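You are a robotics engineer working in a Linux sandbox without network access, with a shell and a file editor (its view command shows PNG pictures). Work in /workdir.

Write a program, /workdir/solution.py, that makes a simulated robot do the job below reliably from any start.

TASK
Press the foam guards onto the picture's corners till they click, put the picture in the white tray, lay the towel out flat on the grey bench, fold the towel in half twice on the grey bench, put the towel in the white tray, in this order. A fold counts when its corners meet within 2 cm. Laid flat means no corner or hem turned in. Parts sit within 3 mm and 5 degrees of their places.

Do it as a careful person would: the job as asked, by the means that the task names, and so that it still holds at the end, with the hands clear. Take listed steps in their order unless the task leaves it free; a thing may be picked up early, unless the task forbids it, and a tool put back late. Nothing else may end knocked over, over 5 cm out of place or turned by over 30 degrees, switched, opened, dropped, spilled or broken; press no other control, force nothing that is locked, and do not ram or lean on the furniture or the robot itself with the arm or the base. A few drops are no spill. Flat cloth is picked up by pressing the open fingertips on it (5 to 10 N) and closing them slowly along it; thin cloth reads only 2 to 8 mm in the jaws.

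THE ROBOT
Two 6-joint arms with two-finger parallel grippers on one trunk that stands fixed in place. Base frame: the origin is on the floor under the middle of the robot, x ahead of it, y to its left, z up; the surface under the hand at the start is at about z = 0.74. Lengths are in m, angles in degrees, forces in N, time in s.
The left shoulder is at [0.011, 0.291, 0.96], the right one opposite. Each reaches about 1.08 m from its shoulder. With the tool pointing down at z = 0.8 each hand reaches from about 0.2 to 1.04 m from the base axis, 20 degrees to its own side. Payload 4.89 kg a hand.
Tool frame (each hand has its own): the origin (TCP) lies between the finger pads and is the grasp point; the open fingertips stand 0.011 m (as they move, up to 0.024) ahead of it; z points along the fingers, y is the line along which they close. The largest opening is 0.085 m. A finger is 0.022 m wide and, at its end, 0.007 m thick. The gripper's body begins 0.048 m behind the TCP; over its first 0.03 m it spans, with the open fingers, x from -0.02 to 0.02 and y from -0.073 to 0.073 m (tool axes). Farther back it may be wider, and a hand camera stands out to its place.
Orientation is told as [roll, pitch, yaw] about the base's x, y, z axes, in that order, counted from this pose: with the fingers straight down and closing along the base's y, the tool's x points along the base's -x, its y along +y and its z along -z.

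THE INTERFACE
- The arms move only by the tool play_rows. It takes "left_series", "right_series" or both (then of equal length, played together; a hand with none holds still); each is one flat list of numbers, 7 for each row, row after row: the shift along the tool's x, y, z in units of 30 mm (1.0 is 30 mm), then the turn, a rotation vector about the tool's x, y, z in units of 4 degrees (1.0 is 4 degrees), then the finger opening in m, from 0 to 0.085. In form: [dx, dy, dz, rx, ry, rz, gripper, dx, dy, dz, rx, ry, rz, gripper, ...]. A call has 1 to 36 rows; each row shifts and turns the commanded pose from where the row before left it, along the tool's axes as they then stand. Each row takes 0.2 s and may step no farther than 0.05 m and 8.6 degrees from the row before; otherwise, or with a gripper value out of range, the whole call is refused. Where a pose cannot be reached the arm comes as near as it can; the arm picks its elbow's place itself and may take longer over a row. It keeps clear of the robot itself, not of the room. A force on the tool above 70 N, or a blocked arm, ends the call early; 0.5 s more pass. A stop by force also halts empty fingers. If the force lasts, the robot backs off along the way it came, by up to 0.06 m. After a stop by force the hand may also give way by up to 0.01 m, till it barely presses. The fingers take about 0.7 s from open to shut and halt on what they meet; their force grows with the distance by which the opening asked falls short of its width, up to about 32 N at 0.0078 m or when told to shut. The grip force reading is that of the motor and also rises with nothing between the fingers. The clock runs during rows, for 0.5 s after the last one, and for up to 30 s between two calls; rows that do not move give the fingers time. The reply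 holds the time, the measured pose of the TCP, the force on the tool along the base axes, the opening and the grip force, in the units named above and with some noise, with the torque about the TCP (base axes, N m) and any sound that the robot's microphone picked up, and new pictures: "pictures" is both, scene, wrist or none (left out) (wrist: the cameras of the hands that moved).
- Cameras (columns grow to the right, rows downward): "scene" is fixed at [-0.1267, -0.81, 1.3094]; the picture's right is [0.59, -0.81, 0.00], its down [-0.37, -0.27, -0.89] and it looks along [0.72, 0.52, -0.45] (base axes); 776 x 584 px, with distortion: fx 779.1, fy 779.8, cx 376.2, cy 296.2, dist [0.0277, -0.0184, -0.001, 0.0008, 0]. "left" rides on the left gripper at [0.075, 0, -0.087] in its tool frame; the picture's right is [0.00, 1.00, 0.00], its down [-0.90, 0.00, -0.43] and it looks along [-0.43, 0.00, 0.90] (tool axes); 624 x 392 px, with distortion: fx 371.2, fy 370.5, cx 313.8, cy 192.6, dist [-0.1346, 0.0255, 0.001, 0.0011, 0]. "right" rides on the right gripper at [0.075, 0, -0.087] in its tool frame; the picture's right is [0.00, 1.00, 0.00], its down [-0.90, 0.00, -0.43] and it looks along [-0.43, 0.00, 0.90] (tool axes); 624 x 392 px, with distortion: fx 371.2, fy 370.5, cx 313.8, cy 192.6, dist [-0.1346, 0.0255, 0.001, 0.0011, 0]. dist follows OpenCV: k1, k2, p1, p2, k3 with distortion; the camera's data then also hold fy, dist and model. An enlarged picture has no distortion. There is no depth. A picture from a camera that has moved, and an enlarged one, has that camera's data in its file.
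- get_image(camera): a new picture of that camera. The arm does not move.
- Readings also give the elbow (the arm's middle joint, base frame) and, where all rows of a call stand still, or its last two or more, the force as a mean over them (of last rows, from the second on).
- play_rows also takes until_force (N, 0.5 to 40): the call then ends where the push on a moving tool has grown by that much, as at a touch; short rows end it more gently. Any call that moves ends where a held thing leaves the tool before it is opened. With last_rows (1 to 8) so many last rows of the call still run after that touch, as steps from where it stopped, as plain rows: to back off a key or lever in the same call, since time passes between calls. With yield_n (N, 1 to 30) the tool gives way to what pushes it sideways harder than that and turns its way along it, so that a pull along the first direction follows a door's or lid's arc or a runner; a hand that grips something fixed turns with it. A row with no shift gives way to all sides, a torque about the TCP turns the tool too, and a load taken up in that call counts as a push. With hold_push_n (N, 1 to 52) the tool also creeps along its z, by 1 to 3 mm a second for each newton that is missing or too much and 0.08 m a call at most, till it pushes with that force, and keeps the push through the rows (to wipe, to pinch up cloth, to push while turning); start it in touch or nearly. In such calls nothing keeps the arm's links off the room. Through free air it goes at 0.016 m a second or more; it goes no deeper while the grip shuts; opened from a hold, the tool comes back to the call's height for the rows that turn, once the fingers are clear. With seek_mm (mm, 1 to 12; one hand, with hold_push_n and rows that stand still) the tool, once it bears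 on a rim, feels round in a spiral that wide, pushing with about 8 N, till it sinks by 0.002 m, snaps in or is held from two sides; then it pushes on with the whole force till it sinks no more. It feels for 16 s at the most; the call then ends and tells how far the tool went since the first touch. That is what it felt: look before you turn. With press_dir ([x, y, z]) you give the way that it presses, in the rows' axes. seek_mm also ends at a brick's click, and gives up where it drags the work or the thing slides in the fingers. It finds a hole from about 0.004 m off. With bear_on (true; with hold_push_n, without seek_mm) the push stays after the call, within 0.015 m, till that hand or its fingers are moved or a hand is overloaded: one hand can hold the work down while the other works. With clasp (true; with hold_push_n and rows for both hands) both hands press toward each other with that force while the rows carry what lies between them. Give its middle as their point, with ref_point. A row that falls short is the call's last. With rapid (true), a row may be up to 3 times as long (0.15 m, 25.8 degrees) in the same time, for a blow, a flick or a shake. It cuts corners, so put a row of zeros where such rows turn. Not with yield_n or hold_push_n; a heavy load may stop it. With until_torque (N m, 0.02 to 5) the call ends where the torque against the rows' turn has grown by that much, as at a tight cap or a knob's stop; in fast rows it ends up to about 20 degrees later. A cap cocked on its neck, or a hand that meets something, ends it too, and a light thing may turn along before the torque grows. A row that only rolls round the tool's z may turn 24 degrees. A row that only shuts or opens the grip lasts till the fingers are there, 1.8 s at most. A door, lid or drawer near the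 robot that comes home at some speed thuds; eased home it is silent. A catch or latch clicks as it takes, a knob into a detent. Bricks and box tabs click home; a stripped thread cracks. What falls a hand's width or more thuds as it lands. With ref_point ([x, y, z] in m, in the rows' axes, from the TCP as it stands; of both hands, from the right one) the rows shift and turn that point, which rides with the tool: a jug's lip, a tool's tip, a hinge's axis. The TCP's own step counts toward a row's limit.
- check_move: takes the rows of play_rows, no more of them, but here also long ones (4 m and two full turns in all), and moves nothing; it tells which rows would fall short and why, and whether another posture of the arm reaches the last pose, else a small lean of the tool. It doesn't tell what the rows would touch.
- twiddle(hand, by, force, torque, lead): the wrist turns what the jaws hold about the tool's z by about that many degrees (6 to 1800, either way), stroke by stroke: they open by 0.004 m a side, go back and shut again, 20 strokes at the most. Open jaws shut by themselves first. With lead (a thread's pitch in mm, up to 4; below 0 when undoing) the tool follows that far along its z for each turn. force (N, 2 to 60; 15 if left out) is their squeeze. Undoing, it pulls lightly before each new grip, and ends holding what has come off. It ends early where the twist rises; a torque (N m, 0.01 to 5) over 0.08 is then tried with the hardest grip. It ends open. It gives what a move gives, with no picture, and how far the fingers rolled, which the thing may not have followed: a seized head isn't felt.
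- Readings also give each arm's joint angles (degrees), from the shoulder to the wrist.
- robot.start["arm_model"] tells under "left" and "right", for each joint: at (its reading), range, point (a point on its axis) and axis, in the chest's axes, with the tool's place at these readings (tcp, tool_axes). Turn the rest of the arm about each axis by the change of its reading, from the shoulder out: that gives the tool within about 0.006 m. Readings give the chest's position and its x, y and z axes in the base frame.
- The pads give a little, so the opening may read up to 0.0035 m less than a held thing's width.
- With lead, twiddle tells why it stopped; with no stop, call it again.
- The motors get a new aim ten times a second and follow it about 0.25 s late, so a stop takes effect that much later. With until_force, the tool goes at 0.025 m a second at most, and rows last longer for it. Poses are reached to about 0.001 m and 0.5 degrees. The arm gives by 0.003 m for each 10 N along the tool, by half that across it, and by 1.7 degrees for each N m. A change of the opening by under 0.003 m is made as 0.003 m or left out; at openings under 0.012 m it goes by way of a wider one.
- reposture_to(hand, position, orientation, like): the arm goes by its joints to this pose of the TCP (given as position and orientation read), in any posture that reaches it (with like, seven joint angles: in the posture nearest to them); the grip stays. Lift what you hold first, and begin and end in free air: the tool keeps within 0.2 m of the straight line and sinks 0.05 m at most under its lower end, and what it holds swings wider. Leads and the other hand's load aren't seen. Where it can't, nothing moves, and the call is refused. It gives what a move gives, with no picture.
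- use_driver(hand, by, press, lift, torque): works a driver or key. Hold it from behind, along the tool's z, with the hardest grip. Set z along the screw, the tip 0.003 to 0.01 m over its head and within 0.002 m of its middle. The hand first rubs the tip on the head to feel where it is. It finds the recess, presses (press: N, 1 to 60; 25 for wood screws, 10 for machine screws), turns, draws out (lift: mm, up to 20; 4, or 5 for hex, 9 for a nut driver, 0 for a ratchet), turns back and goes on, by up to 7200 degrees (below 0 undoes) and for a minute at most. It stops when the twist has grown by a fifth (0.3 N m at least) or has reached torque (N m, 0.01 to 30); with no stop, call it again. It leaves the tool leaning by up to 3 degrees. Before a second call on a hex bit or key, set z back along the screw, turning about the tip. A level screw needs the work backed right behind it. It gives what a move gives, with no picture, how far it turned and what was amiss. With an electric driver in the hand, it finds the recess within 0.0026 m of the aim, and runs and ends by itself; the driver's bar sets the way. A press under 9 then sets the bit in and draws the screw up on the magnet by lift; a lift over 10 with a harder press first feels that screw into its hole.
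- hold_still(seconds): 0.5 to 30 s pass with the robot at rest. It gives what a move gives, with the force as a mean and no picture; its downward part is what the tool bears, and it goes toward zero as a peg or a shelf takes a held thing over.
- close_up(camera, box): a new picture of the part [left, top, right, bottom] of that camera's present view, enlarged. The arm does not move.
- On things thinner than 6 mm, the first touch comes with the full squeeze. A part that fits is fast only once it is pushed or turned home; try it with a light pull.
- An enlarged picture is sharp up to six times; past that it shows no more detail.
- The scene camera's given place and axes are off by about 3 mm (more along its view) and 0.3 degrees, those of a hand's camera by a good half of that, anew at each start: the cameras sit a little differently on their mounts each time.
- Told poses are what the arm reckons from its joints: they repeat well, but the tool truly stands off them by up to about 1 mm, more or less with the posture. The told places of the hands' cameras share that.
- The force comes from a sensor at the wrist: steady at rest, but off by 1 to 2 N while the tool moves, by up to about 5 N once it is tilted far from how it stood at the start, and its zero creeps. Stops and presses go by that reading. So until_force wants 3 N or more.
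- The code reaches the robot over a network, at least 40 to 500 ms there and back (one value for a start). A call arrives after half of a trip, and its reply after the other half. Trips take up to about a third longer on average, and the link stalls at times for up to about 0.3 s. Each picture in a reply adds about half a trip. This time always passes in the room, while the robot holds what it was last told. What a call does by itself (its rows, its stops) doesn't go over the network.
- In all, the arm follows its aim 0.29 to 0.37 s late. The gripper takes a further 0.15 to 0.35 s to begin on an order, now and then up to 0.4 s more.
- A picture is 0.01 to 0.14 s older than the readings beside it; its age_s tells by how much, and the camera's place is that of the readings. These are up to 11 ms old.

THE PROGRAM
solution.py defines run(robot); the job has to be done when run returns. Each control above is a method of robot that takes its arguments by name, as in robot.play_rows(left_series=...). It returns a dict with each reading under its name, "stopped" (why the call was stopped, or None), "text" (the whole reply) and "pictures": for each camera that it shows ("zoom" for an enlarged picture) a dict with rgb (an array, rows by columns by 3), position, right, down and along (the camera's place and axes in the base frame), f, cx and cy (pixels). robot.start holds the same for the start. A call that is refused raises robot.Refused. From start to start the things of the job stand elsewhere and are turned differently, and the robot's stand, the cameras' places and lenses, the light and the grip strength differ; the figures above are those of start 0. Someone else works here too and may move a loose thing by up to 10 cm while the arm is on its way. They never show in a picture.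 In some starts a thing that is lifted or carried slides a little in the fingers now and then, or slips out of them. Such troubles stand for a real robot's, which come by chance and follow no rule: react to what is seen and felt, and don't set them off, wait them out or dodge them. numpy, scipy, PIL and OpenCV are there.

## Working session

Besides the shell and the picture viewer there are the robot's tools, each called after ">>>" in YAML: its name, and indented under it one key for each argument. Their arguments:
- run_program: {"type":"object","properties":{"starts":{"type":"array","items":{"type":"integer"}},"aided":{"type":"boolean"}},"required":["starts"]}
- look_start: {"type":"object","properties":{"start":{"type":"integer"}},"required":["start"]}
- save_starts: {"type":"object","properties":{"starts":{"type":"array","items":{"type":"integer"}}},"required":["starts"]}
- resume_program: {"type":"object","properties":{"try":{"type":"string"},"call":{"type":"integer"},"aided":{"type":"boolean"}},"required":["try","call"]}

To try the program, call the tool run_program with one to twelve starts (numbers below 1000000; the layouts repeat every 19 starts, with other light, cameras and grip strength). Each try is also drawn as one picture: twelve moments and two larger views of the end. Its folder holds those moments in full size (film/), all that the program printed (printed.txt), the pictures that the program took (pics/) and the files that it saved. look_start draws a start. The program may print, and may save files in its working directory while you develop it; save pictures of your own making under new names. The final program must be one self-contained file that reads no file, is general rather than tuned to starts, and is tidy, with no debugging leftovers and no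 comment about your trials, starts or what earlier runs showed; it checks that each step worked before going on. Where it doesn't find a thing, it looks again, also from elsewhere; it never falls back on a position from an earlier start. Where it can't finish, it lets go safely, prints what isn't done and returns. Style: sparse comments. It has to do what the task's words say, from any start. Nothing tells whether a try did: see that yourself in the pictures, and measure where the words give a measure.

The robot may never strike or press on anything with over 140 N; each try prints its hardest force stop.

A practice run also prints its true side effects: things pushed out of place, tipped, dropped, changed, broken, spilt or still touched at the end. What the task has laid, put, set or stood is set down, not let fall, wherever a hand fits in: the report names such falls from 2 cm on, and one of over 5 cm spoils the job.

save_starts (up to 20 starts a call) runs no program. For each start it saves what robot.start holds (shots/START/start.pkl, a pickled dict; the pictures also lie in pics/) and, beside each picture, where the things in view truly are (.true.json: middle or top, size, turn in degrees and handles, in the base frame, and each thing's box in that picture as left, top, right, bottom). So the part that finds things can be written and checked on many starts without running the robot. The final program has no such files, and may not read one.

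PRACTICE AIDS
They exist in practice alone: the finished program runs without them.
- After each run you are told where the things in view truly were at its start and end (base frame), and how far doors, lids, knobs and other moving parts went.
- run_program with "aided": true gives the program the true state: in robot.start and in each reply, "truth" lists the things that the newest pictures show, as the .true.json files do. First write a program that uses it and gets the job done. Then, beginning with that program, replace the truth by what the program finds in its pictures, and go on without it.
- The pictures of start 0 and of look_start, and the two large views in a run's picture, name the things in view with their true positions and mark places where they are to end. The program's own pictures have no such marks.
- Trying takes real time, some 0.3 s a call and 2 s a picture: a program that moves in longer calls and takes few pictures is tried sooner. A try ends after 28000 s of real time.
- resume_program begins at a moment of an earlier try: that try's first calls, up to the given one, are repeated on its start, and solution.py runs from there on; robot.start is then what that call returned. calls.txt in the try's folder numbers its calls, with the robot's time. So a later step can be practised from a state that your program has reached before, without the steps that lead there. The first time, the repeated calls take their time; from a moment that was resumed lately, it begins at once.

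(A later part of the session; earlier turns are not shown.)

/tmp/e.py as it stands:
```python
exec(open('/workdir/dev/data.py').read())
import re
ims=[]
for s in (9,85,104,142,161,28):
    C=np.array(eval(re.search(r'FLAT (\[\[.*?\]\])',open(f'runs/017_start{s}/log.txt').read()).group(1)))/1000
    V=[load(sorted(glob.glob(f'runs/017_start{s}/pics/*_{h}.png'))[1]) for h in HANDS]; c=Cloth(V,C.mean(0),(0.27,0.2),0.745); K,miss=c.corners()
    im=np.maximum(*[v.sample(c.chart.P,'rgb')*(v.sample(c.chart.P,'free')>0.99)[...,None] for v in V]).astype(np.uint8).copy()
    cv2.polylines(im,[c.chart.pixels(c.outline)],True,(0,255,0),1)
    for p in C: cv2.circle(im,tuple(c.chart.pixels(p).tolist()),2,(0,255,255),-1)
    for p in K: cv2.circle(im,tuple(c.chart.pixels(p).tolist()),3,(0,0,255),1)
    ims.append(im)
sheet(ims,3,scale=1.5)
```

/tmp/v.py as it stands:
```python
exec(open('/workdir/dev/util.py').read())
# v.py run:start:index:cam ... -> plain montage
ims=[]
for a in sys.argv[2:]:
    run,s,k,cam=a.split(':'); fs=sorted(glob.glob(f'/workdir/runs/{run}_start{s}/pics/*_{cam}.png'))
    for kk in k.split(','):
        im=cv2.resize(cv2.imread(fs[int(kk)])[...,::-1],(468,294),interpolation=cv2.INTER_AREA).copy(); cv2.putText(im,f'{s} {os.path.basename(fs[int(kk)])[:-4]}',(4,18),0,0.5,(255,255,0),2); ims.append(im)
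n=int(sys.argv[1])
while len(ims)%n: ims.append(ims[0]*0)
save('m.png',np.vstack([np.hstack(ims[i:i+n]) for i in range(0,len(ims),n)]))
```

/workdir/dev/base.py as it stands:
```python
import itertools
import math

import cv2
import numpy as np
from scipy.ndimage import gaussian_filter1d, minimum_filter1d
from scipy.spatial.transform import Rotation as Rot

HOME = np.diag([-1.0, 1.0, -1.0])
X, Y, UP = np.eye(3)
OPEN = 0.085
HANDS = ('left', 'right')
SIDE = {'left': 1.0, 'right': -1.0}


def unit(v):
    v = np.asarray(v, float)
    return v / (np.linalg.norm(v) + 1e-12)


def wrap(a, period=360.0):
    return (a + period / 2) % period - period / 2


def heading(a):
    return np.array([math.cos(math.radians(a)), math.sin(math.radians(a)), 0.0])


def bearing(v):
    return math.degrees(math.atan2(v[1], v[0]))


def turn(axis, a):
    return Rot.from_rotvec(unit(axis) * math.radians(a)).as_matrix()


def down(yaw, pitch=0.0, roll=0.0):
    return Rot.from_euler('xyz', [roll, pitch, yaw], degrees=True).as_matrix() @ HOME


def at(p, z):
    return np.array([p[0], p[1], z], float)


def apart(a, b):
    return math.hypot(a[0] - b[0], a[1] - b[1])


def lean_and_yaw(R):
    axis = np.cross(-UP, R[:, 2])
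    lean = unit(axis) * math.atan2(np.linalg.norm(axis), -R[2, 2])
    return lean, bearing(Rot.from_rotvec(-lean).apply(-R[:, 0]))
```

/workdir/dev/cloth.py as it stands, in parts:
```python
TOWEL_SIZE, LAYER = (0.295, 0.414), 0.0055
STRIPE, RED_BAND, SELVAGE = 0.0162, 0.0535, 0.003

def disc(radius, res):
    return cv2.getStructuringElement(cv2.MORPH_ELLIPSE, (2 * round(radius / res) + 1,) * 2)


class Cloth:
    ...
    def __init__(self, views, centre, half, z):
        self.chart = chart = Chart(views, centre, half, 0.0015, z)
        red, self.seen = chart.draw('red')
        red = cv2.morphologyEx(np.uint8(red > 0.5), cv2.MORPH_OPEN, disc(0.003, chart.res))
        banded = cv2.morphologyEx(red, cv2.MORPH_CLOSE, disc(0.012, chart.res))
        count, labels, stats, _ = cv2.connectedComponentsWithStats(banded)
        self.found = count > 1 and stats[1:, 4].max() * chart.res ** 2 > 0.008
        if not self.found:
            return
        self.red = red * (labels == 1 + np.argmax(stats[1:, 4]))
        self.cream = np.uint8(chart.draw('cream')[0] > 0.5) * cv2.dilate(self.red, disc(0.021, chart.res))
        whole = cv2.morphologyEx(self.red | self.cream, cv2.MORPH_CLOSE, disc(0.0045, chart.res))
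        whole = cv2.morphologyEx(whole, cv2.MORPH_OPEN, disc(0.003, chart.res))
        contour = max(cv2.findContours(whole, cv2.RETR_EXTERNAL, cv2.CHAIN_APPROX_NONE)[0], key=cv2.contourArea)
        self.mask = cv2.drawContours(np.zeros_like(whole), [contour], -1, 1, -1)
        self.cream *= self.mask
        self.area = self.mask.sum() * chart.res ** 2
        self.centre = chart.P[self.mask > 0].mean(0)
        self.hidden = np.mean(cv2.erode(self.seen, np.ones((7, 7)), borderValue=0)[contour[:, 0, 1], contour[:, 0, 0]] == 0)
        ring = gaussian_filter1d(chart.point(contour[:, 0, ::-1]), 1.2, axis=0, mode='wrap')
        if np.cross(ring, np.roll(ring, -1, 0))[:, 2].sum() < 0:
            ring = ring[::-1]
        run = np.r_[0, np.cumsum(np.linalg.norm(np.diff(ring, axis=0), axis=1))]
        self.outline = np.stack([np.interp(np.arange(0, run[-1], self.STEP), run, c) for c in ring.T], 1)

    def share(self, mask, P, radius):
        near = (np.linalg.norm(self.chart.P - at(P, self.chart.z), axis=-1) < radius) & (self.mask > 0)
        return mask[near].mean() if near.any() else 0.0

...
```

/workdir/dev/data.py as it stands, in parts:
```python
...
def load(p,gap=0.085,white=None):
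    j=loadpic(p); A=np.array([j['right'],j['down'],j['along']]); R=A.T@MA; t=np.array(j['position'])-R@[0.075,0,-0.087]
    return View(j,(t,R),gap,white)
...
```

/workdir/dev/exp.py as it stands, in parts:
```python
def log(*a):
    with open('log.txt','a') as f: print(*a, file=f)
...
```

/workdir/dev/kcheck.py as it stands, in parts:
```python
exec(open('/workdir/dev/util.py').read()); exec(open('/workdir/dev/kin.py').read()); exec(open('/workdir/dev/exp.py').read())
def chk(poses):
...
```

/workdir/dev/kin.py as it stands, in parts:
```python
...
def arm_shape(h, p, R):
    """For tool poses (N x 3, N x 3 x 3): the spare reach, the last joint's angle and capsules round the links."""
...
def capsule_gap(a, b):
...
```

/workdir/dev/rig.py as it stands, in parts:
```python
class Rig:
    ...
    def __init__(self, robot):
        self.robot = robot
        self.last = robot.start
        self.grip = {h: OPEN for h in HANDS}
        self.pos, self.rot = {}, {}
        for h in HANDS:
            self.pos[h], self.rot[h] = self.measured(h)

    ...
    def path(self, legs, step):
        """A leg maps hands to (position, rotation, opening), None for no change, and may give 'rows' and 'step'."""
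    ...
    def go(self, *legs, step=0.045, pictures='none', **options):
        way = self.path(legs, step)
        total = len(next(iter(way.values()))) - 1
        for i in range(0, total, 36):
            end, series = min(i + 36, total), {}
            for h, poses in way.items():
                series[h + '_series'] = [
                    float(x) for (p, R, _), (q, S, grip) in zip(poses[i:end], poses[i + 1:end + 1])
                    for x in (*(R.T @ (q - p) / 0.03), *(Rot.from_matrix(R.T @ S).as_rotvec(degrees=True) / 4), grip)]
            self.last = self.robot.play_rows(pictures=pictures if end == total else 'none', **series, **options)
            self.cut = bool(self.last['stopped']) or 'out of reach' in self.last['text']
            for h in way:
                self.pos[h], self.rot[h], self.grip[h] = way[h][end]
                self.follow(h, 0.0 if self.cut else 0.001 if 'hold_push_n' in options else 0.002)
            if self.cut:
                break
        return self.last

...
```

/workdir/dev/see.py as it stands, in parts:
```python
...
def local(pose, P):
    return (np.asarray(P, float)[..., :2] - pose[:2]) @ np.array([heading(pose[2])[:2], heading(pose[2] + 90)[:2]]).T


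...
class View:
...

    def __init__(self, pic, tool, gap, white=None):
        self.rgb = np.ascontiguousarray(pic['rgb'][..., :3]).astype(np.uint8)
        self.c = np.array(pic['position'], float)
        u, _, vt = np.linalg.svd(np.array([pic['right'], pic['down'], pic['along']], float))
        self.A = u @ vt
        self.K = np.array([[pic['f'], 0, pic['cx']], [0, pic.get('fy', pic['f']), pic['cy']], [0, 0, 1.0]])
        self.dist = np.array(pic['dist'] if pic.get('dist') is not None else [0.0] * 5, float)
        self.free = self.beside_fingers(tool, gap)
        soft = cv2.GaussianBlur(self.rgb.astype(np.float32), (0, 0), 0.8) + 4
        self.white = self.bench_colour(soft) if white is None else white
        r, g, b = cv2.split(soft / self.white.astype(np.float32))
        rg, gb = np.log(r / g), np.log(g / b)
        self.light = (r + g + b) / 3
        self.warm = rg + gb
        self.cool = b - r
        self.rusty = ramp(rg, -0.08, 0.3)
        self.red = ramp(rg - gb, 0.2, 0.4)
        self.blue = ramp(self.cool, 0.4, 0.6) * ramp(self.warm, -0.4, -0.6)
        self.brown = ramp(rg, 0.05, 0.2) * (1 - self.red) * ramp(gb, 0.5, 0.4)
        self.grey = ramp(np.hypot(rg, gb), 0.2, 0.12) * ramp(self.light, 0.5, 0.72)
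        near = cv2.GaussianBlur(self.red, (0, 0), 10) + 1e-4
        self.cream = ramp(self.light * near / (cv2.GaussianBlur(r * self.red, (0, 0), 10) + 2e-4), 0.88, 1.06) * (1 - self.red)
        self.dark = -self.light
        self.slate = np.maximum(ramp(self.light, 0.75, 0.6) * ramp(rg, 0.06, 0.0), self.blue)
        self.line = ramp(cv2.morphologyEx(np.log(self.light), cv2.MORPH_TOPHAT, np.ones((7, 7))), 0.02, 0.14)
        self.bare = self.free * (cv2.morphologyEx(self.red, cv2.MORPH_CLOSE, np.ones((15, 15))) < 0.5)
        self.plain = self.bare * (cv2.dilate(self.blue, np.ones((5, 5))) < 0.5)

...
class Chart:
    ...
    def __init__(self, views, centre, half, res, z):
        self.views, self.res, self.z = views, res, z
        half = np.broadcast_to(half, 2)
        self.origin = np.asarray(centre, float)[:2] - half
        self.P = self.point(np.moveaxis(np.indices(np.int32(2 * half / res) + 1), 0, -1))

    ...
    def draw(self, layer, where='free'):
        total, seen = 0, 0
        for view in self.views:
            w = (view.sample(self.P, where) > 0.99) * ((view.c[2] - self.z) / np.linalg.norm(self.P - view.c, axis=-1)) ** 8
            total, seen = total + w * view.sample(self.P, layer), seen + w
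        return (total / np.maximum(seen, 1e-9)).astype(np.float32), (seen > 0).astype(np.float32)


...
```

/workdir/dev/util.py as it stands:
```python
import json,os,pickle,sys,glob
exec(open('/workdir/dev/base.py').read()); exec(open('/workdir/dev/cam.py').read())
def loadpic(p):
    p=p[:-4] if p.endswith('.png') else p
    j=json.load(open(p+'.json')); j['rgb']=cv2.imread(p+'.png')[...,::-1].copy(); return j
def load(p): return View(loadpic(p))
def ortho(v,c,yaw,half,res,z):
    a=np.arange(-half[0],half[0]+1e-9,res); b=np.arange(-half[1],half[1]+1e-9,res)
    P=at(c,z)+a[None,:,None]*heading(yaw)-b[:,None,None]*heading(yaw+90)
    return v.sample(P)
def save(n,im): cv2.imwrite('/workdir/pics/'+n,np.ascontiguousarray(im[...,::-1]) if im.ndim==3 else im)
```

View /workdir/pics/m.png

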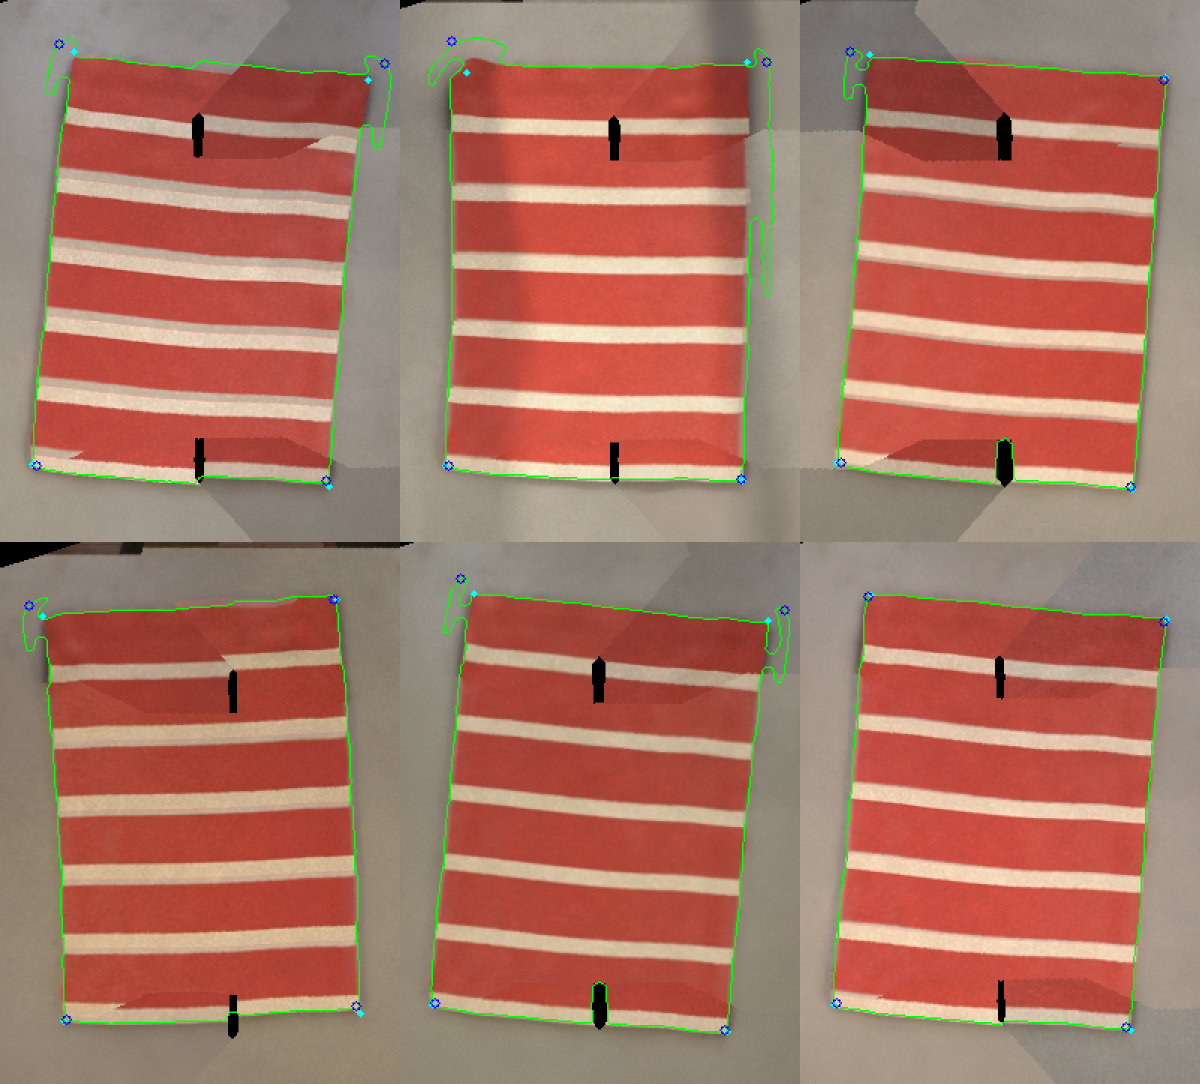

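```bash
cd /workdir; python3 - <<'E'
s=open('dev/cloth.py').read()
s=s.replace("""        self.cream = np.uint8(chart.draw('cream')[0] > 0.5) * cv2.dilate(self.red, disc(0.021, chart.res))
""","""        self.cream = self.adjoining(chart.draw('cream')[0] > 0.5) * (1 - self.red)
""")
s=s.replace("""    def share(self""","""    def adjoining(self, pale):
        \"\"\"The pale cells that are pale all the way to the nearest red, within a stripe's width.\"\"\"
        cells, nearest = distance_transform_edt(self.red == 0, return_indices=True)
        way = (np.indices(pale.shape) - nearest) / np.maximum(cells, 1)
        kept = pale & (cells * self.chart.res < STRIPE + 0.005)
        for k in (2.5, 4, 6):
            kept &= pale[tuple(np.int32(np.round(nearest + way * np.minimum(cells, k))))]
        return np.uint8(kept)

    def share(self""")
open('dev/cloth.py','w').write(s)
s=open('dev/base.py').read()
s=s.replace("import gaussian_filter1d","import distance_transform_edt, gaussian_filter1d")
open('dev/base.py','w').write(s)
E
python3 /tmp/d.py | tail -12
cat > /tmp/f.py <<'E'
exec(open('/workdir/dev/data.py').read())
for s in range(19):
    T=[]
    for f in ('scene','left','right'): T+=json.load(open(f'/workdir/shots/{s}/pics/000_{f}.true.json'))['things']
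    g=lambda n,k:[t for t in T if t['name']==n and k in t][0]
    tr=g('white tray','centre'); tp=np.array([*tr['centre'][:2],tr['yaw']]); W=g('towel','centre'); C=np.array(W['own_corners']); b=g('picture board','centre')
    d=lambda P:(np.abs(local(tp,P))-np.array(TRAY_SIZE)/2).max(-1)
    print(s,'tray',tp.round(2),'clear',d(C[2:]).round(3),'z',C[2:,2],'C2,3',C[2:,:2].round(2).tolist(),'top',W['top_z'],'board',np.round([*b['centre'][:2],b['yaw']],2),'front %.2f'%(g('grey bench','top')['top'][0]-.4))
for h,p in(('left',(0.35,0.62,1.05)),('right',(0.4,-0.5,1.05)),('right',(0.35,-0.62,1.05)),('left',(0.42,0.55,1.05))):
    sp,roll,L=arm_shape(h,np.array([p]),down(0)[None]); print(h,p,sp,roll,min(capsule_gap(a,b)[0] for a in L[:2] for b in L[4:]))
E
python3 /tmp/f.py; grep -l "tray" dev/e*.py
```

```text
9 [[6, 1], [1, 4], [-6, -4], [-2, 0]] [1. 2. 2. 1.] area 0.1235 hid 0.04 [293, 409, 290, 404]
28 [[1, -2], [-1, 2], [-3, -4], [2, -4]] [0. 3. 1. 3.] area 0.1247 hid 0.01 [294, 408, 291, 407]
47 [[2, -1], [-1, 5], [-5, -5], [1, -3]] [1. 3. 2. 2.] area 0.1233 hid 0.04 [293, 409, 287, 406]
66 [[-1, 2], [-4, 5], [-4, -3], [1, -4]] [1. 2. 1. 3.] area 0.1225 hid 0.06 [290, 408, 289, 406]
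85 [[-31, 11], [-1, 3], [-2, -4], [6, -3]] [20.  4.  2.  3.] area 0.1241 hid 0.03 [268, 424, 290, 410]
104 [[5, 1], [1, 5], [-3, -2], [3, -2]] [0. 2. 2. 3.] area 0.1230 hid 0.07 [294, 404, 290, 408]
123 [[3, 3], [-1, 6], [-2, 1], [3, 1]] [1. 4. 3. 3.] area 0.1242 hid 0.06 [294, 406, 291, 405]
142 [[2, 3], [-2, 5], [-8, -3], [0, -3]] [0. 2. 2. 4.] area 0.1224 hid 0.01 [288, 401, 290, 407]
161 [[4, 0], [-2, 3], [-2, -5], [6, -3]] [2. 3. 3. 2.] area 0.1244 hid 0.06 [293, 408, 289, 406]
180 [[-25, 0], [-3, 6], [-7, -4], [5, -2]] [1. 3. 2. 3.] area 0.1218 hid 0.01 [262, 411, 288, 406]
199 [[1, 0], [0, 5], [-7, -4], [1, -3]] [3. 4. 2. 2.] area 0.1233 hid 0.05 [291, 413, 288, 401]
218 [[2, -2], [-1, 4], [-8, -1], [3, 0]] [1. 4. 2. 3.] area 0.1237 hid 0.04 [294, 407, 292, 397]
0 tray [  0.56  -0.54 -94.  ] clear [0.349 0.313] z [0.744 0.743] C2,3 [[0.73, -0.09], [0.53, -0.11]] top 0.802 board [ 5.90e-01  9.00e-02 -1.64e+02] front 0.37
1 tray [   0.52   -0.55 -101.  ] clear [0.388 0.254] z [0.766 0.745] C2,3 [[0.54, -0.04], [0.36, -0.14]] top 0.803 board [ 5.50e-01  7.00e-02 -1.25e+02] front 0.32
2 tray [  0.46  -0.55 -91.  ] clear [0.354 0.191] z [0.743 0.743] C2,3 [[0.44, -0.08], [0.29, -0.24]] top 0.803 board [6.00e-01 6.00e-02 1.77e+02] front 0.27
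3 tray [  0.61  -0.45 -73.  ] clear [0.315 0.203] z [0.744 0.743] C2,3 [[0.55, -0.02], [0.43, -0.17]] top 0.811 board [ 0.71  0.09 10.  ] front 0.42
4 tray [  0.46  -0.51 -82.  ] clear [0.341 0.149] z [0.764 0.743] C2,3 [[0.46, -0.05], [0.36, -0.26]] top 0.816 board [5.20e-01 3.00e-02 1.58e+02] front 0.27
5 tray [   0.47   -0.42 -111.  ] clear [0.306 0.084] z [0.776 0.743] C2,3 [[0.51, 0.01], [0.38, -0.18]] top 0.802 board [ 4.4e-01  8.0e-02 -1.7e+02] front 0.27
6 tray [  0.48  -0.48 -90.  ] clear [0.449 0.329] z [0.743 0.743] C2,3 [[0.49, 0.09], [0.32, -0.03]] top 0.812 board [  0.65   0.21 -18.  ] front 0.32
7 tray [  0.55  -0.6  -88.  ] clear [0.393 0.358] z [0.743 0.744] C2,3 [[0.76, -0.09], [0.53, -0.13]] top 0.803 board [   0.63    0.11 -106.  ] front 0.37
8 tray [   0.51   -0.53 -103.  ] clear [0.371 0.284] z [0.744 0.769] C2,3 [[0.69, -0.07], [0.49, -0.11]] top 0.806 board [5.80e-01 4.00e-02 1.31e+02] front 0.32
9 tray [  0.52  -0.66 -94.  ] clear [0.466 0.33 ] z [0.743 0.743] C2,3 [[0.56, -0.08], [0.38, -0.21]] top 0.816 board [6.4e-01 4.0e-02 9.6e+01] front 0.32
10 tray [  0.54  -0.51 -82.  ] clear [0.349 0.244] z [0.753 0.743] C2,3 [[0.57, -0.03], [0.42, -0.16]] top 0.807 board [  0.69   0.1  -56.  ] front 0.37
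11 tray [  0.38  -0.57 -85.  ] clear [0.371 0.271] z [0.761 0.744] C2,3 [[0.45, -0.08], [0.26, -0.2]] top 0.81 board [4.00e-01 5.00e-02 1.57e+02] front 0.22
12 tray [  0.45  -0.56 -85.  ] clear [0.332 0.24 ] z [0.744 0.745] C2,3 [[0.54, -0.1], [0.36, -0.21]] top 0.804 board [ 5.8e-01  3.0e-02 -9.2e+01] front 0.27
13 tray [   0.48   -0.57 -107.  ] clear [0.349 0.153] z [0.744 0.743] C2,3 [[0.44, -0.07], [0.31, -0.24]] top 0.803 board [ 6.2e-01 -3.0e-02  4.1e+01] front 0.27
14 tray [  0.47  -0.41 -62.  ] clear [0.327 0.339] z [0.776 0.744] C2,3 [[0.52, 0.11], [0.31, 0.01]] top 0.811 board [  0.64   0.22 -81.  ] front 0.27
15 tray [  0.4   -0.48 -92.  ] clear [0.39  0.197] z [0.757 0.745] C2,3 [[0.4, 0.03], [0.28, -0.16]] top 0.812 board [0.37 0.1  3.  ] front 0.22
16 tray [  0.48  -0.54 -68.  ] clear [0.293 0.182] z [0.783 0.743] C2,3 [[0.5, -0.09], [0.36, -0.27]] top 0.8 board [ 0.44  0.03 -4.  ] front 0.27
17 tray [  0.39  -0.46 -99.  ] clear [0.402 0.246] z [0.744 0.743] C2,3 [[0.51, 0.05], [0.35, -0.09]] top 0.816 board [   0.55    0.19 -109.  ] front 0.22
18 tray [  0.47  -0.54 -87.  ] clear [0.415 0.332] z [0.743 0.743] C2,3 [[0.46, -0.01], [0.28, -0.1]] top 0.812 board [  0.5    0.12 104.  ] front 0.27
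left (0.35, 0.62, 1.05) [0.41549221] [-56.94957834] 0.23073825582327714
right (0.4, -0.5, 1.05) [0.41730475] [35.79991048] 0.22972764367014156
right (0.35, -0.62, 1.05) [0.41549221] [56.94957834] 0.23073825582327714
left (0.42, 0.55, 1.05) [0.39621272] [-40.34834405] 0.2410907463493642
dev/e15.py
```

View /workdir/pics/m.png

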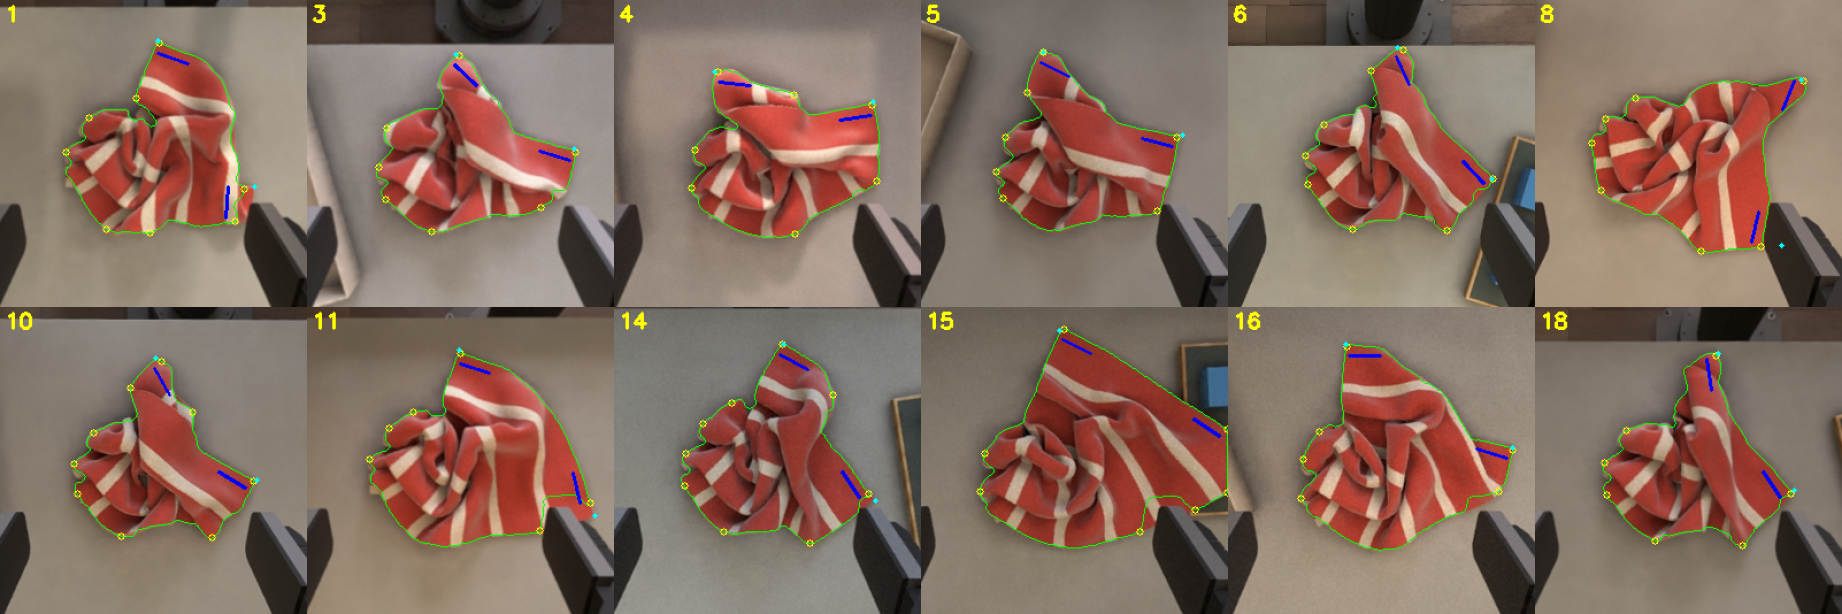

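```bash
cd /workdir; python3 - <<'E'
s=open('dev/cloth.py').read()
a=s.index("    def adjoining"); b=s.index("    def share(self")
s=s[:a]+'''    def adjoining(self, pale, light, banded):
        """The pale cells between red bands, or next to one and lighter than the bench beyond."""
        cells, nearest = distance_transform_edt(self.red == 0, return_indices=True)
        way = (np.indices(pale.shape) - nearest) / np.maximum(cells, 1)
        beyond = map_coordinates(light, nearest + way * 0.026 / self.chart.res, order=0, mode='nearest')
        pale = pale & ((banded > 0) | (light > 1.07 * beyond)) & (cells * self.chart.res < STRIPE + 0.005)
        return np.uint8(pale & pale[tuple(np.int32(np.round(nearest + way * np.minimum(cells, 4))))] & (self.red == 0))

'''+s[b:]
s=s.replace("self.adjoining(chart.draw('cream')[0] > 0.5) * (1 - self.red)","self.adjoining(chart.draw('cream')[0] > 0.5, chart.draw('light')[0], banded)")
open('dev/cloth.py','w').write(s)
s=open('dev/base.py').read()
s=s.replace("gaussian_filter1d, min","gaussian_filter1d, map_coordinates, min")
open('dev/base.py','w').write(s)
E
python3 /tmp/d.py | tail -12; sed -i 's/(9,85,104,142,161,28)/(9,85,180,142,161,218)/' /tmp/e.py; python3 /tmp/e.py
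```

```text
9 [[6, 1], [1, 4], [-6, -4], [-2, 0]] [1. 2. 2. 1.] area 0.1235 hid 0.04 [293, 409, 290, 404]
28 [[1, -2], [-1, 2], [-3, -4], [2, -4]] [1. 3. 1. 3.] area 0.1247 hid 0.01 [294, 408, 291, 407]
47 [[2, -1], [-1, 5], [-5, -5], [1, -3]] [1. 3. 2. 2.] area 0.1233 hid 0.04 [293, 409, 287, 406]
66 [[-1, 2], [-4, 5], [-4, -3], [1, -4]] [1. 2. 1. 3.] area 0.1225 hid 0.06 [290, 408, 289, 406]
85 [[-15, -9], [-1, 4], [-2, -4], [6, -3]] [9. 4. 2. 3.] area 0.1233 hid 0.03 [287, 407, 290, 410]
104 [[5, 1], [1, 5], [-3, -2], [3, -2]] [0. 3. 1. 3.] area 0.1230 hid 0.07 [294, 404, 290, 408]
123 [[3, 3], [-1, 6], [-2, 1], [3, 1]] [1. 4. 3. 3.] area 0.1242 hid 0.06 [294, 406, 291, 405]
142 [[2, 3], [-2, 5], [-8, -3], [0, -3]] [0. 2. 2. 4.] area 0.1224 hid 0.01 [288, 401, 290, 407]
161 [[4, 0], [-2, 3], [-2, -5], [6, -3]] [2. 3. 3. 3.] area 0.1244 hid 0.06 [293, 408, 290, 406]
180 [[-25, 0], [-3, 6], [-7, -4], [5, -2]] [1. 3. 2. 3.] area 0.1218 hid 0.01 [262, 411, 288, 406]
199 [[1, 0], [0, 5], [-6, -5], [1, -3]] [3. 4. 2. 2.] area 0.1233 hid 0.05 [291, 413, 288, 401]
218 [[2, -2], [-1, 4], [-8, -1], [3, 0]] [1. 4. 2. 3.] area 0.1237 hid 0.04 [294, 407, 292, 397]
```

View /workdir/pics/m.png

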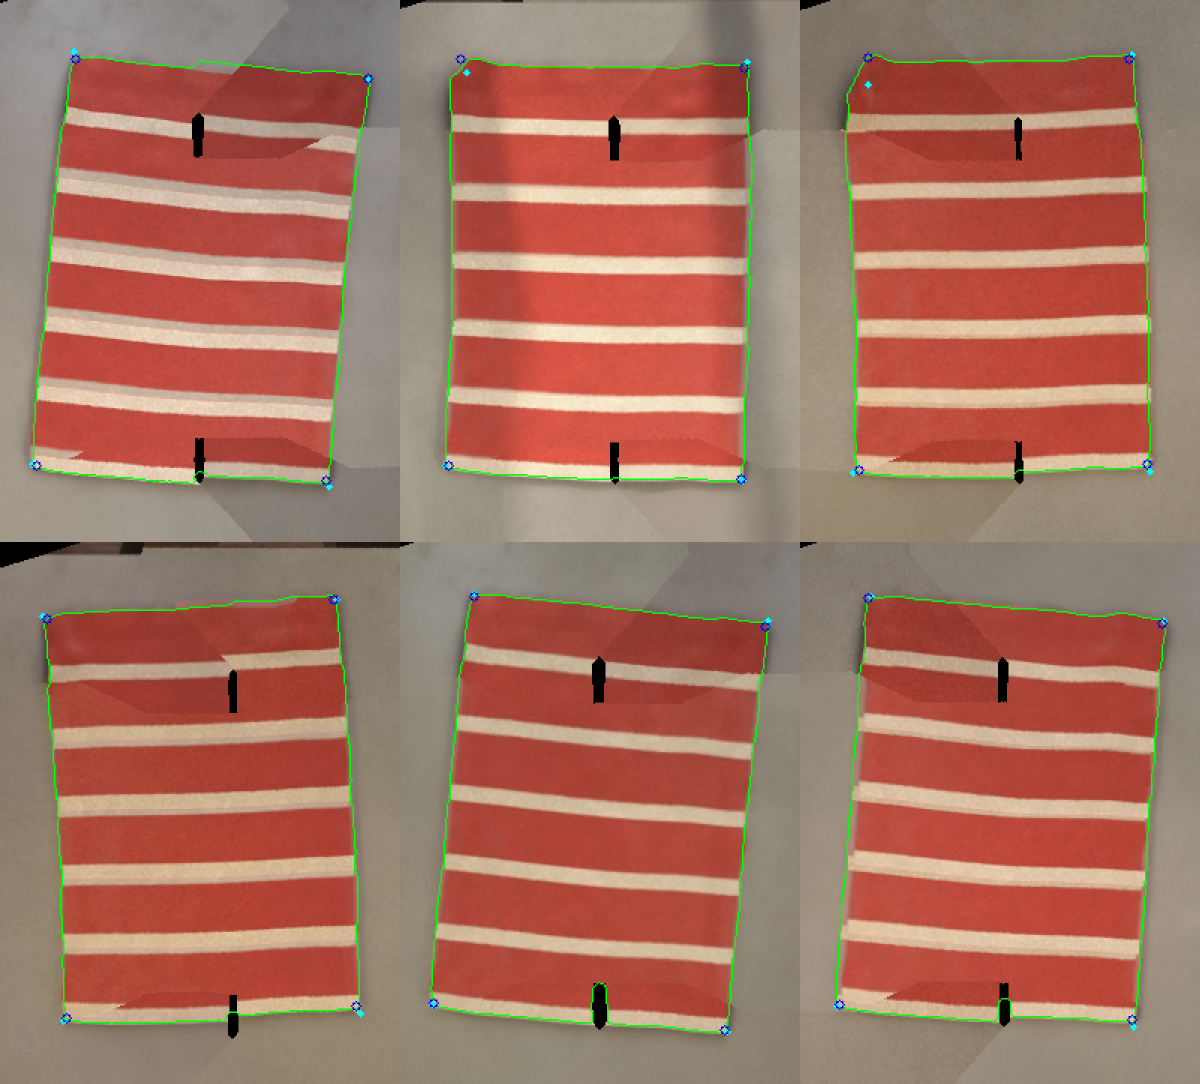

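```bash
cd /workdir; sed -i 's/STRIPE, RED_BAND, SELVAGE = 0.0162, 0.0535, 0.003/STRIPE, RED_BAND, SELVAGE = 0.0162, 0.0535, 0.0008/' dev/cloth.py
python3 - <<'E'
s=open('dev/see.py').read()
s=s.replace("def __init__(self, pic, tool, gap, white=None):","def __init__(self, pic, tool, gap, white=None, mount=np.zeros(6)):")
s=s.replace("""        self.A = u @ vt
""","""        self.c += mount[:3] @ u @ vt
        self.A = Rot.from_rotvec(-mount[3:]).as_matrix() @ u @ vt
""")
open('dev/see.py','w').write(s)
s=open('dev/rig.py').read()
s=s.replace("""            self.cut = bool(""","""            self.heard += self.last['text']
            trace(self, way, options)  #D
            self.cut = bool(""")
s=s.replace("""        self.pos, self.rot = {}, {}
""","""        self.pos, self.rot, self.heard, self.cut = {}, {}, '', False
""")
s=s.replace("""        total = len(""","""        total = len(""")
s+='''
    def room(self, way):
        """The least margin along the poses to the arms' reach, wrist stops, own bases and each other."""
        margin, links = 1.0, {}
        for h in HANDS:
            poses = way.get(h, [(self.pos[h], self.rot[h])])
            spare, roll, links[h] = arm_shape(h, np.array([w[0] for w in poses]), np.array([w[1] for w in poses]))
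            if h in way:
                own = min(capsule_gap(a, b).min() for a in links[h][:2] for b in links[h][4:])
                margin = min(margin, spare.min() - 0.002, (173 - np.abs(roll).max()) / 1000, own - 0.09)
        return min(margin, min(capsule_gap(a, b).min() for a in links['left'] for b in links['right']) - 0.005)

    def ease(self, h, *poses):
        """The margin of one arm at these poses while the other is parked."""
        return self.room({h: poses, OTHER[h]: [PARK[OTHER[h]]]})

    def travel(self, goals, height=0.89, **options):
        """Goes up, over and down to the goals by the first route on which the arms have room."""
        rise = {h: (at(self.pos[h], max(self.pos[h][2], height)),) for h in HANDS if self.pos[h][2] < height and h in goals}
        over = {h: (at(p, max(p[2], height)), *rest) for h, (p, *rest) in goals.items()}
        aside = [leg for h in HANDS if h not in goals for leg in ({h: (at(self.pos[h], max(self.pos[h][2], 0.95)),)}, {h: PARK[h]})]
        midway = {h: (at((0.52, 0.3 * SIDE[h]), over[h][0][2]), None, *goals[h][2:]) for h in goals}
        singly = [{h: over[h]} for h in goals]
        routes = [[over], aside[:1] + [dict(over, **aside[1])] if aside else singly, aside + singly[::-1],
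                  aside + [midway, over], aside + [midway] + singly, aside + [midway] + singly[::-1]]
        best = (-9, None)
        for route in routes:
            legs = [rise] * bool(rise) + route + [goals] * any(p[2] < height for p, *_ in goals.values())
            margin = self.room({h: poses[1:] for h, poses in self.path(legs, 0.045).items()})
            if margin > best[0] + 0.003:
                best = (margin, legs)
            if best[0] >= 0:
                break
        if best[0] < 0: log('tight route %.3f' % best[0], {h: goals[h][0].round(2) for h in goals})  #D
        return self.go(*best[1], *[{h: () for h in goals}] * ('pictures' in options), **options)
'''
open('dev/rig.py','w').write(s)
s=open('dev/kin.py').read()
s='''PARK = {h: (np.array([0.36, 0.58 * SIDE[h], 1.05]), down(0)) for h in HANDS}


'''+s
open('dev/kin.py','w').write(s)
s=open('dev/base.py').read()
s=s.replace("SIDE = {'left': 1.0, 'right': -1.0}\n","SIDE = {'left': 1.0, 'right': -1.0}\nOTHER = {'left': 'right', 'right': 'left'}\nLENS = np.array([0.075, 0, -0.087])\n")
open('dev/base.py','w').write(s)
E
cat runs/008_start9/log.txt 2>/dev/null | cut -c1-330 | head -30; ls runs/008_start9/pics | head -30; cat runs/019_start4/printed.txt | head; ls runs/019_start4; head -c 1500 runs/019_start4/truth.jsonl
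```

```text
V 0 (40, 7, 15, 0)
 touch t 3.9 l [0.5485, -0.1026, 0.7761] [0.1, 0.2, -55.2] F [-0.1, -0.2, 1.9] gap 0.04 gf 0.0 stopped in row 1 (left
 touch t 5.7 r [0.4072, -0.2013, 0.7656] [0.2, 0.1, -54.9] F [-0.4, -0.5, 3.1] gap 0.0403 gf 0.1 stopped in row 1 (ri
 pinch t 17.4 l [0.5492, -0.103, 0.7671] [0.3, -0.2, -55.1] F [-0.1, -0.1, 6.3] gap 0.0036 gf 38.8 r [0.4068, -0.2017, 0.767] [0.3, 0.2, -54.8] F [1.0, 1.1, 7.5] gap 0.0064 gf 7.2 
taut t 22.6 l [0.5503, -0.1682, 1.1905] [0.1, 0.3, -0.3] F [-0.6, -2.5, -0.1] gap 0.0036 gf 38.9 r [0.5498, -0.3709, 1.1913] [0.1, 0.2, -0.3] F [0.0, 2.8, -0.4] gap 0.0064 gf 8.1 stopped in row 1 (left hand): the force on the tool changed by as much as was asked; the commanded pose now lies on the row's line, as far along as the
laid t 33.0 l [0.366, -0.1697, 0.8732] [0.0, 0.0, 0.2] F [-0.3, 0.1, 0.4] gap 0.0403 gf 0.1 r [0.3661, -0.3733, 0.8724] [-0.3, -0.3, 0.2] F [0.1, 0.0, -0.2] gap 0.0403 gf 0.0  ([[0.754, -0.443, 0.743], [0.784, -0.146, 0.744], [0.369, -0.124, 0.743], [0.346, -0.403, 0.743]], 0.99, 0.754)
FLAT ([[0.754, -0.443, 0.743], [0.784, -0.146, 0.744], [0.369, -0.124, 0.743], [0.346, -0.403, 0.743]], 0.99, 0.754)
 touch t 41.4 l [0.5764, -0.1493, 0.7667] [0.1, 0.2, -95.1] F [-0.2, 0.0, 3.1] gap 0.0403 gf 0.8 stopped in row 1 (le
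 touch t 43.1 r [0.5525, -0.4119, 0.7663] [0.4, -0.3, -94.9] F [-0.2, 0.1, 2.3] gap 0.0409 gf 0.5 stopped in row 1 (r
 pinch t 50.6 l [0.5762, -0.1499, 0.7677] [0.0, 0.1, -95.1] F [-1.0, 0.5, 6.9] gap 0.0059 gf 4.3 r [0.5525, -0.4115, 0.7671] [0.4, -0.2, -94.8] F [-1.3, 0.1, 7.5] gap 0.0056 gf 6.4 
 held t 60.3 l [0.4396, -0.3702, 0.7731] [0.3, -0.3, -0.1] F [0.4, 1.5, 5.0] gap 0.0039 gf 39.0 r [0.7003, -0.3709, 0.7737] [-0.1, 0.1, -0.4] F [-0.1, 0.6, 0.5] gap 0.0053 gf 4.7  ([[0.714, -0.177, 0.744], [0.415, -0.176, 0.748], [0.413, -0.193, 0.743], [0.711, -0.191, 0.743]], 0.49, 0.762)
FOLD1 ([[0.71, -0.17, 0.744], [0.414, -0.175, 0.748], [0.413, -0.192, 0.743], [0.707, -0.185, 0.743]], 0.5, 0.759) ERR [ 1. 17.  5.] [ 3. 15.  1.]
 touch t 74.3 l [0.561, -0.1963, 0.7699] [0.0, 0.0, -88.7] F [0.1, 0.2, 2.9] gap 0.04 gf 0.0 stopped in row 1 (left h
 touch t 75.5 r [0.5648, -0.3663, 0.7752] [0.3, -0.1, 91.2] F [-0.1, -0.1, 0.3] gap 0.0403 gf 0.0 stopped in row 1 (r
 pinch t 84.5 l [0.5611, -0.1971, 0.7712] [-0.2, -0.2, -88.8] F [-0.4, 0.8, 7.2] gap 0.0081 gf 34.8 r [0.5644, -0.3659, 0.7706] [0.1, -0.3, 91.3] F [-1.3, 0.7, 7.5] gap 0.0048 gf 25.2 
 held t 91.4 l [0.4487, -0.1755, 0.7823] [0.3, 0.3, -88.8] F [1.1, -0.1, 1.7] gap 0.0076 gf 34.7 r [0.4528, -0.3433, 0.7834] [0.0, 0.1, 91.3] F [0.8, 0.5, 1.6] gap 0.0039 gf 38.6  ([[0.585, -0.145, 0.758], [0.542, -0.149, 0.743], [0.561, -0.166, 0.742], [0.58, -0.159, 0.756]], 0.26, 0.774)
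FOLD2 ([[0.599, -0.146, 0.744], [0.556, -0.15, 0.743], [0.592, -0.164, 0.743], [0.595, -0.16, 0.747]], 0.28, 0.775) ERR [[14.0, 9.0], [-29.0, 5.0], [7.0, -9.0], [10.0, -5.0]]
 touch t 102.6 l [0.4768, -0.1721, 0.7755] [0.2, 0.0, -90.0] F [-0.2, 0.6, 4.6] gap 0.0403 gf 0.1 stopped in row 1 (l
 touch t 103.9 r [0.4777, -0.3378, 0.7757] [-0.2, 0.2, 90.0] F [-0.2, 0.3, 4.2] gap 0.0403 gf 0.2 stopped in row 1 (r
 pinch t 107.8 l [0.4774, -0.173, 0.7777] [0.3, 0.0, -89.9] F [0.6, -2.4, 7.4] gap 0.0112 gf 38.9 r [0.4778, -0.3367, 0.7774] [-0.3, 0.2, 89.9] F [1.7, 2.9, 7.6] gap 0.0084 gf 38.5 
 held t 115.0 l [0.4604, -0.1782, 0.7834] [0.0, -0.2, -89.9] F [1.1, -0.4, 1.6] gap 0.0104 gf 37.3 r [0.4596, -0.3415, 0.7834] [0.1, -0.1, 89.9] F [0.5, 0.4, 1.4] gap 0.0081 gf 37.7  ([[0.568, -0.149, 0.752], [0.575, -0.159, 0.743], [0.553, -0.155, 0.748], [0.565, -0.163, 0.752]], 0.24, 0.786)
MOVED ([[0.578, -0.152, 0.752], [0.583, -0.162, 0.743], [0.561, -0.157, 0.748], [0.573, -0.165, 0.752]], 0.25, 0.776) ERR [[4.0, 7.0], [9.0, -3.0], [-13.0, 2.0], [-1.0, -6.0]]
000_left.json
000_left.png
000_right.json
000_right.png
000_scene.json
000_scene.png
012_scene.json
012_scene.png
013_left.json
013_left.png
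013_right.json
013_right.png
013_scene.json
013_scene.png
022_scene.json
022_scene.png
024_left.json
024_left.png
024_right.json
024_right.png
024_scene.json
024_scene.png
029_left.json
029_left.png
029_right.json
029_right.png
029_scene.json
029_scene.png
031_scene.json
031_scene.png
calls.txt
film
film.png
log.txt
pics
printed.txt
solution.py
truth.jsonl
{"tag": "survey", "t": 2.0, "truth": [{"name": "corner guard", "centre": [0.615, 0.127, 0.763], "size": [0.048, 0.048, 0.019], "yaw": 158.0, "tilt": 0, "foot_top_z": [0.754, 0.773]}, {"name": "corner guard", "centre": [0.587, 0.057, 0.763], "size": [0.048, 0.048, 0.019], "yaw": 158.0, "tilt": 0, "foot_top_z": [0.754, 0.773]}, {"name": "corner guard", "centre": [0.522, 0.164, 0.763], "size": [0.048, 0.048, 0.019], "yaw": 158.0, "tilt": 0, "foot_top_z": [0.754, 0.773]}, {"name": "corner guard", "centre": [0.494, 0.094, 0.763], "size": [0.048, 0.048, 0.019], "yaw": 158.0, "tilt": 0, "foot_top_z": [0.754, 0.773]}, {"name": "picture", "centre": [0.493, -0.043, 0.764], "size": [0.17, 0.13, 0.02], "yaw": 158.0, "tilt": 0, "foot_top_z": [0.754, 0.774]}, {"name": "white tray", "top": [0.462, -0.509, 0.744], "size": [0.22, 0.28], "yaw": -82.0}, {"name": "towel", "centre": [0.474, -0.196, 0.767], "corners": [[0.359, -0.257, 0.743], [0.522, -0.288, 0.743], [0.546, -0.116, 0.784], [0.457, -0.049, 0.764]], "top_z": 0.816, "own_corners": [[0.445, -0.234, 0.743], [0.557, -0.266, 0.743], [0.457, -0.049, 0.764], [0.359, -0.257, 0.743]], "lies_open": 0.26}, {"name": "grey bench", "top": [0.67, -0.27, 0.74], "size": [1.58, 0.8], "yaw": -90.0}]}
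{"tag": "close", "t": 4.9, "truth": [{"name": "corner guard", "centre": [0.615, 0.127, 0.763], "size": [0.048, 0.048, 0.019], "yaw": 158.0, "tilt": 0, "foot_top_z": [0.754, 0.773]}, {"name": "corner guard", "centre": [0.587, 0.057, 0.763], "size": [0.048,
```

```bash
cd /workdir; d=$(grep -l "ERR2" runs/*/log.txt | head -3); echo $d; f=$(echo $d | cut -d' ' -f1); cut -c1-420 $f | sed -n 3,12p; tail -1 $f | cut -c1-400; ls $(dirname $f)/pics | grep png | tr '\n' ' '; r=$(dirname $f | sed 's/runs.//;s/_start.*//'); s=$(dirname $f | sed 's/.*start//'); python3 /tmp/v.py 4 $r:$s:1,2,3,4,6,7,11,12:left
```

```text
runs/009_start104/log.txt runs/009_start123/log.txt runs/009_start142/log.txt
0 grip t 7.3 l [0.7792, 0.0045, 0.7907] [0.0, 0.0, 6.0] F [-1.1, 0.4, 8.8] gap 0.0 gf 26.9 
 over t 8.8 l [0.7488, -0.0023, 0.8439] [0.0, -0.1, 6.0] F [-0.5, 0.6, -0.7] gap 0.0 gf 27.0 stopped in row 3 (left hand): the held thing left the tool; the commanded pose is now the measured one [{'name': 'corner guard', 'centre': [0.766, 0.019, 0.763], 'size': [0.048, 0.048, 0.019], 'yaw': 94.0, 'tilt': 0, 'foot_top_z': [0.754, 0.773]}, {'name': 'corner guard', 'centre': [0.699, -0.004, 0.763], 'size': [0.048, 0.04
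 touch -9.9 t 19.6 l [0.6224, -0.0295, 0.7979] [0.0, 0.0, 6.0] F [-0.2, -0.6, -0.6] gap 0.0 gf 26.5 
 push [ -1.8  -0.9 -11.1] t 22.0 l [0.6224, -0.0297, 0.7967] [0.0, -0.1, 6.0] F [-6.1, 3.8, 23.3] gap 0.0 gf 27.2  t: 22.0
 ERR1 (array([79.8, 25.3, -1. ]), 0.0, 0, [0.754, 0.773])
 touch2 t 29.1 l [0.6249, -0.0336, 0.7972] [-0.1, 0.0, 6.0] F [-0.1, -0.6, 1.2] gap 0.0 gf 27.7 stopped in row 6 (left hand): the force on the tool changed by as much as was asked; the commanded pose now lies on the row's line, as far along as the tool got
 press t 31.1 l [0.625, -0.0336, 0.7966] [-0.1, -0.1, 6.0] F [-8.9, 5.5, 36.1] gap 0.0 gf 26.7 
 ERR2 (array([79.8, 25.3, -1. ]), 0.0, 0, [0.754, 0.773])
1 grip t 40.2 l [0.6987, -0.0096, 0.7768] [0.0, 0.0, -84.1] F [-3.2, 0.0, 10.7] gap 0.0281 gf 32.0 
 over t 44.4 l [0.6095, 0.1036, 0.7971] [0.1, 0.0, 6.0] F [-1.6, 0.1, 3.8] gap 0.0281 gf 31.8  [{'name': 'corner guard', 'centre': [0.767, 0.019, 0.763], 'size': [0.048, 0.048, 0.019], 'yaw': 94.0, 'tilt': 0, 'foot_top_z': [0.754, 0.773]}, {'name': 'corner guard', 'centre': [0.602, 0.102, 0.784], 'size': [0.048, 0.048, 0.019], 'yaw': -174.0, 'tilt': 1, 'foot_top_z': [0.774, 0.794]}, {'name': 'corner guard', 'centre':
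[{'name': 'picture', 'centre': [0.567, 0.031, 0.764], 'size': [0.17, 0.13, 0.02], 'yaw': 96.0, 'tilt': 0, 'foot_top_z': [0.754, 0.774]}]
000_left.png 000_right.png 000_scene.png 002_left.png 005_left.png 009_left.png 011_left.png 016_left.png 018_left.png 021_left.png 024_left.png 025_left.png 030_left.png 032_left.png 035_left.png 038_left.png 039_left.png 044_left.png 046_left.png 049_left.png 052_left.png 053_left.png 058_left.png 060_left.png 060_scene.png 
```

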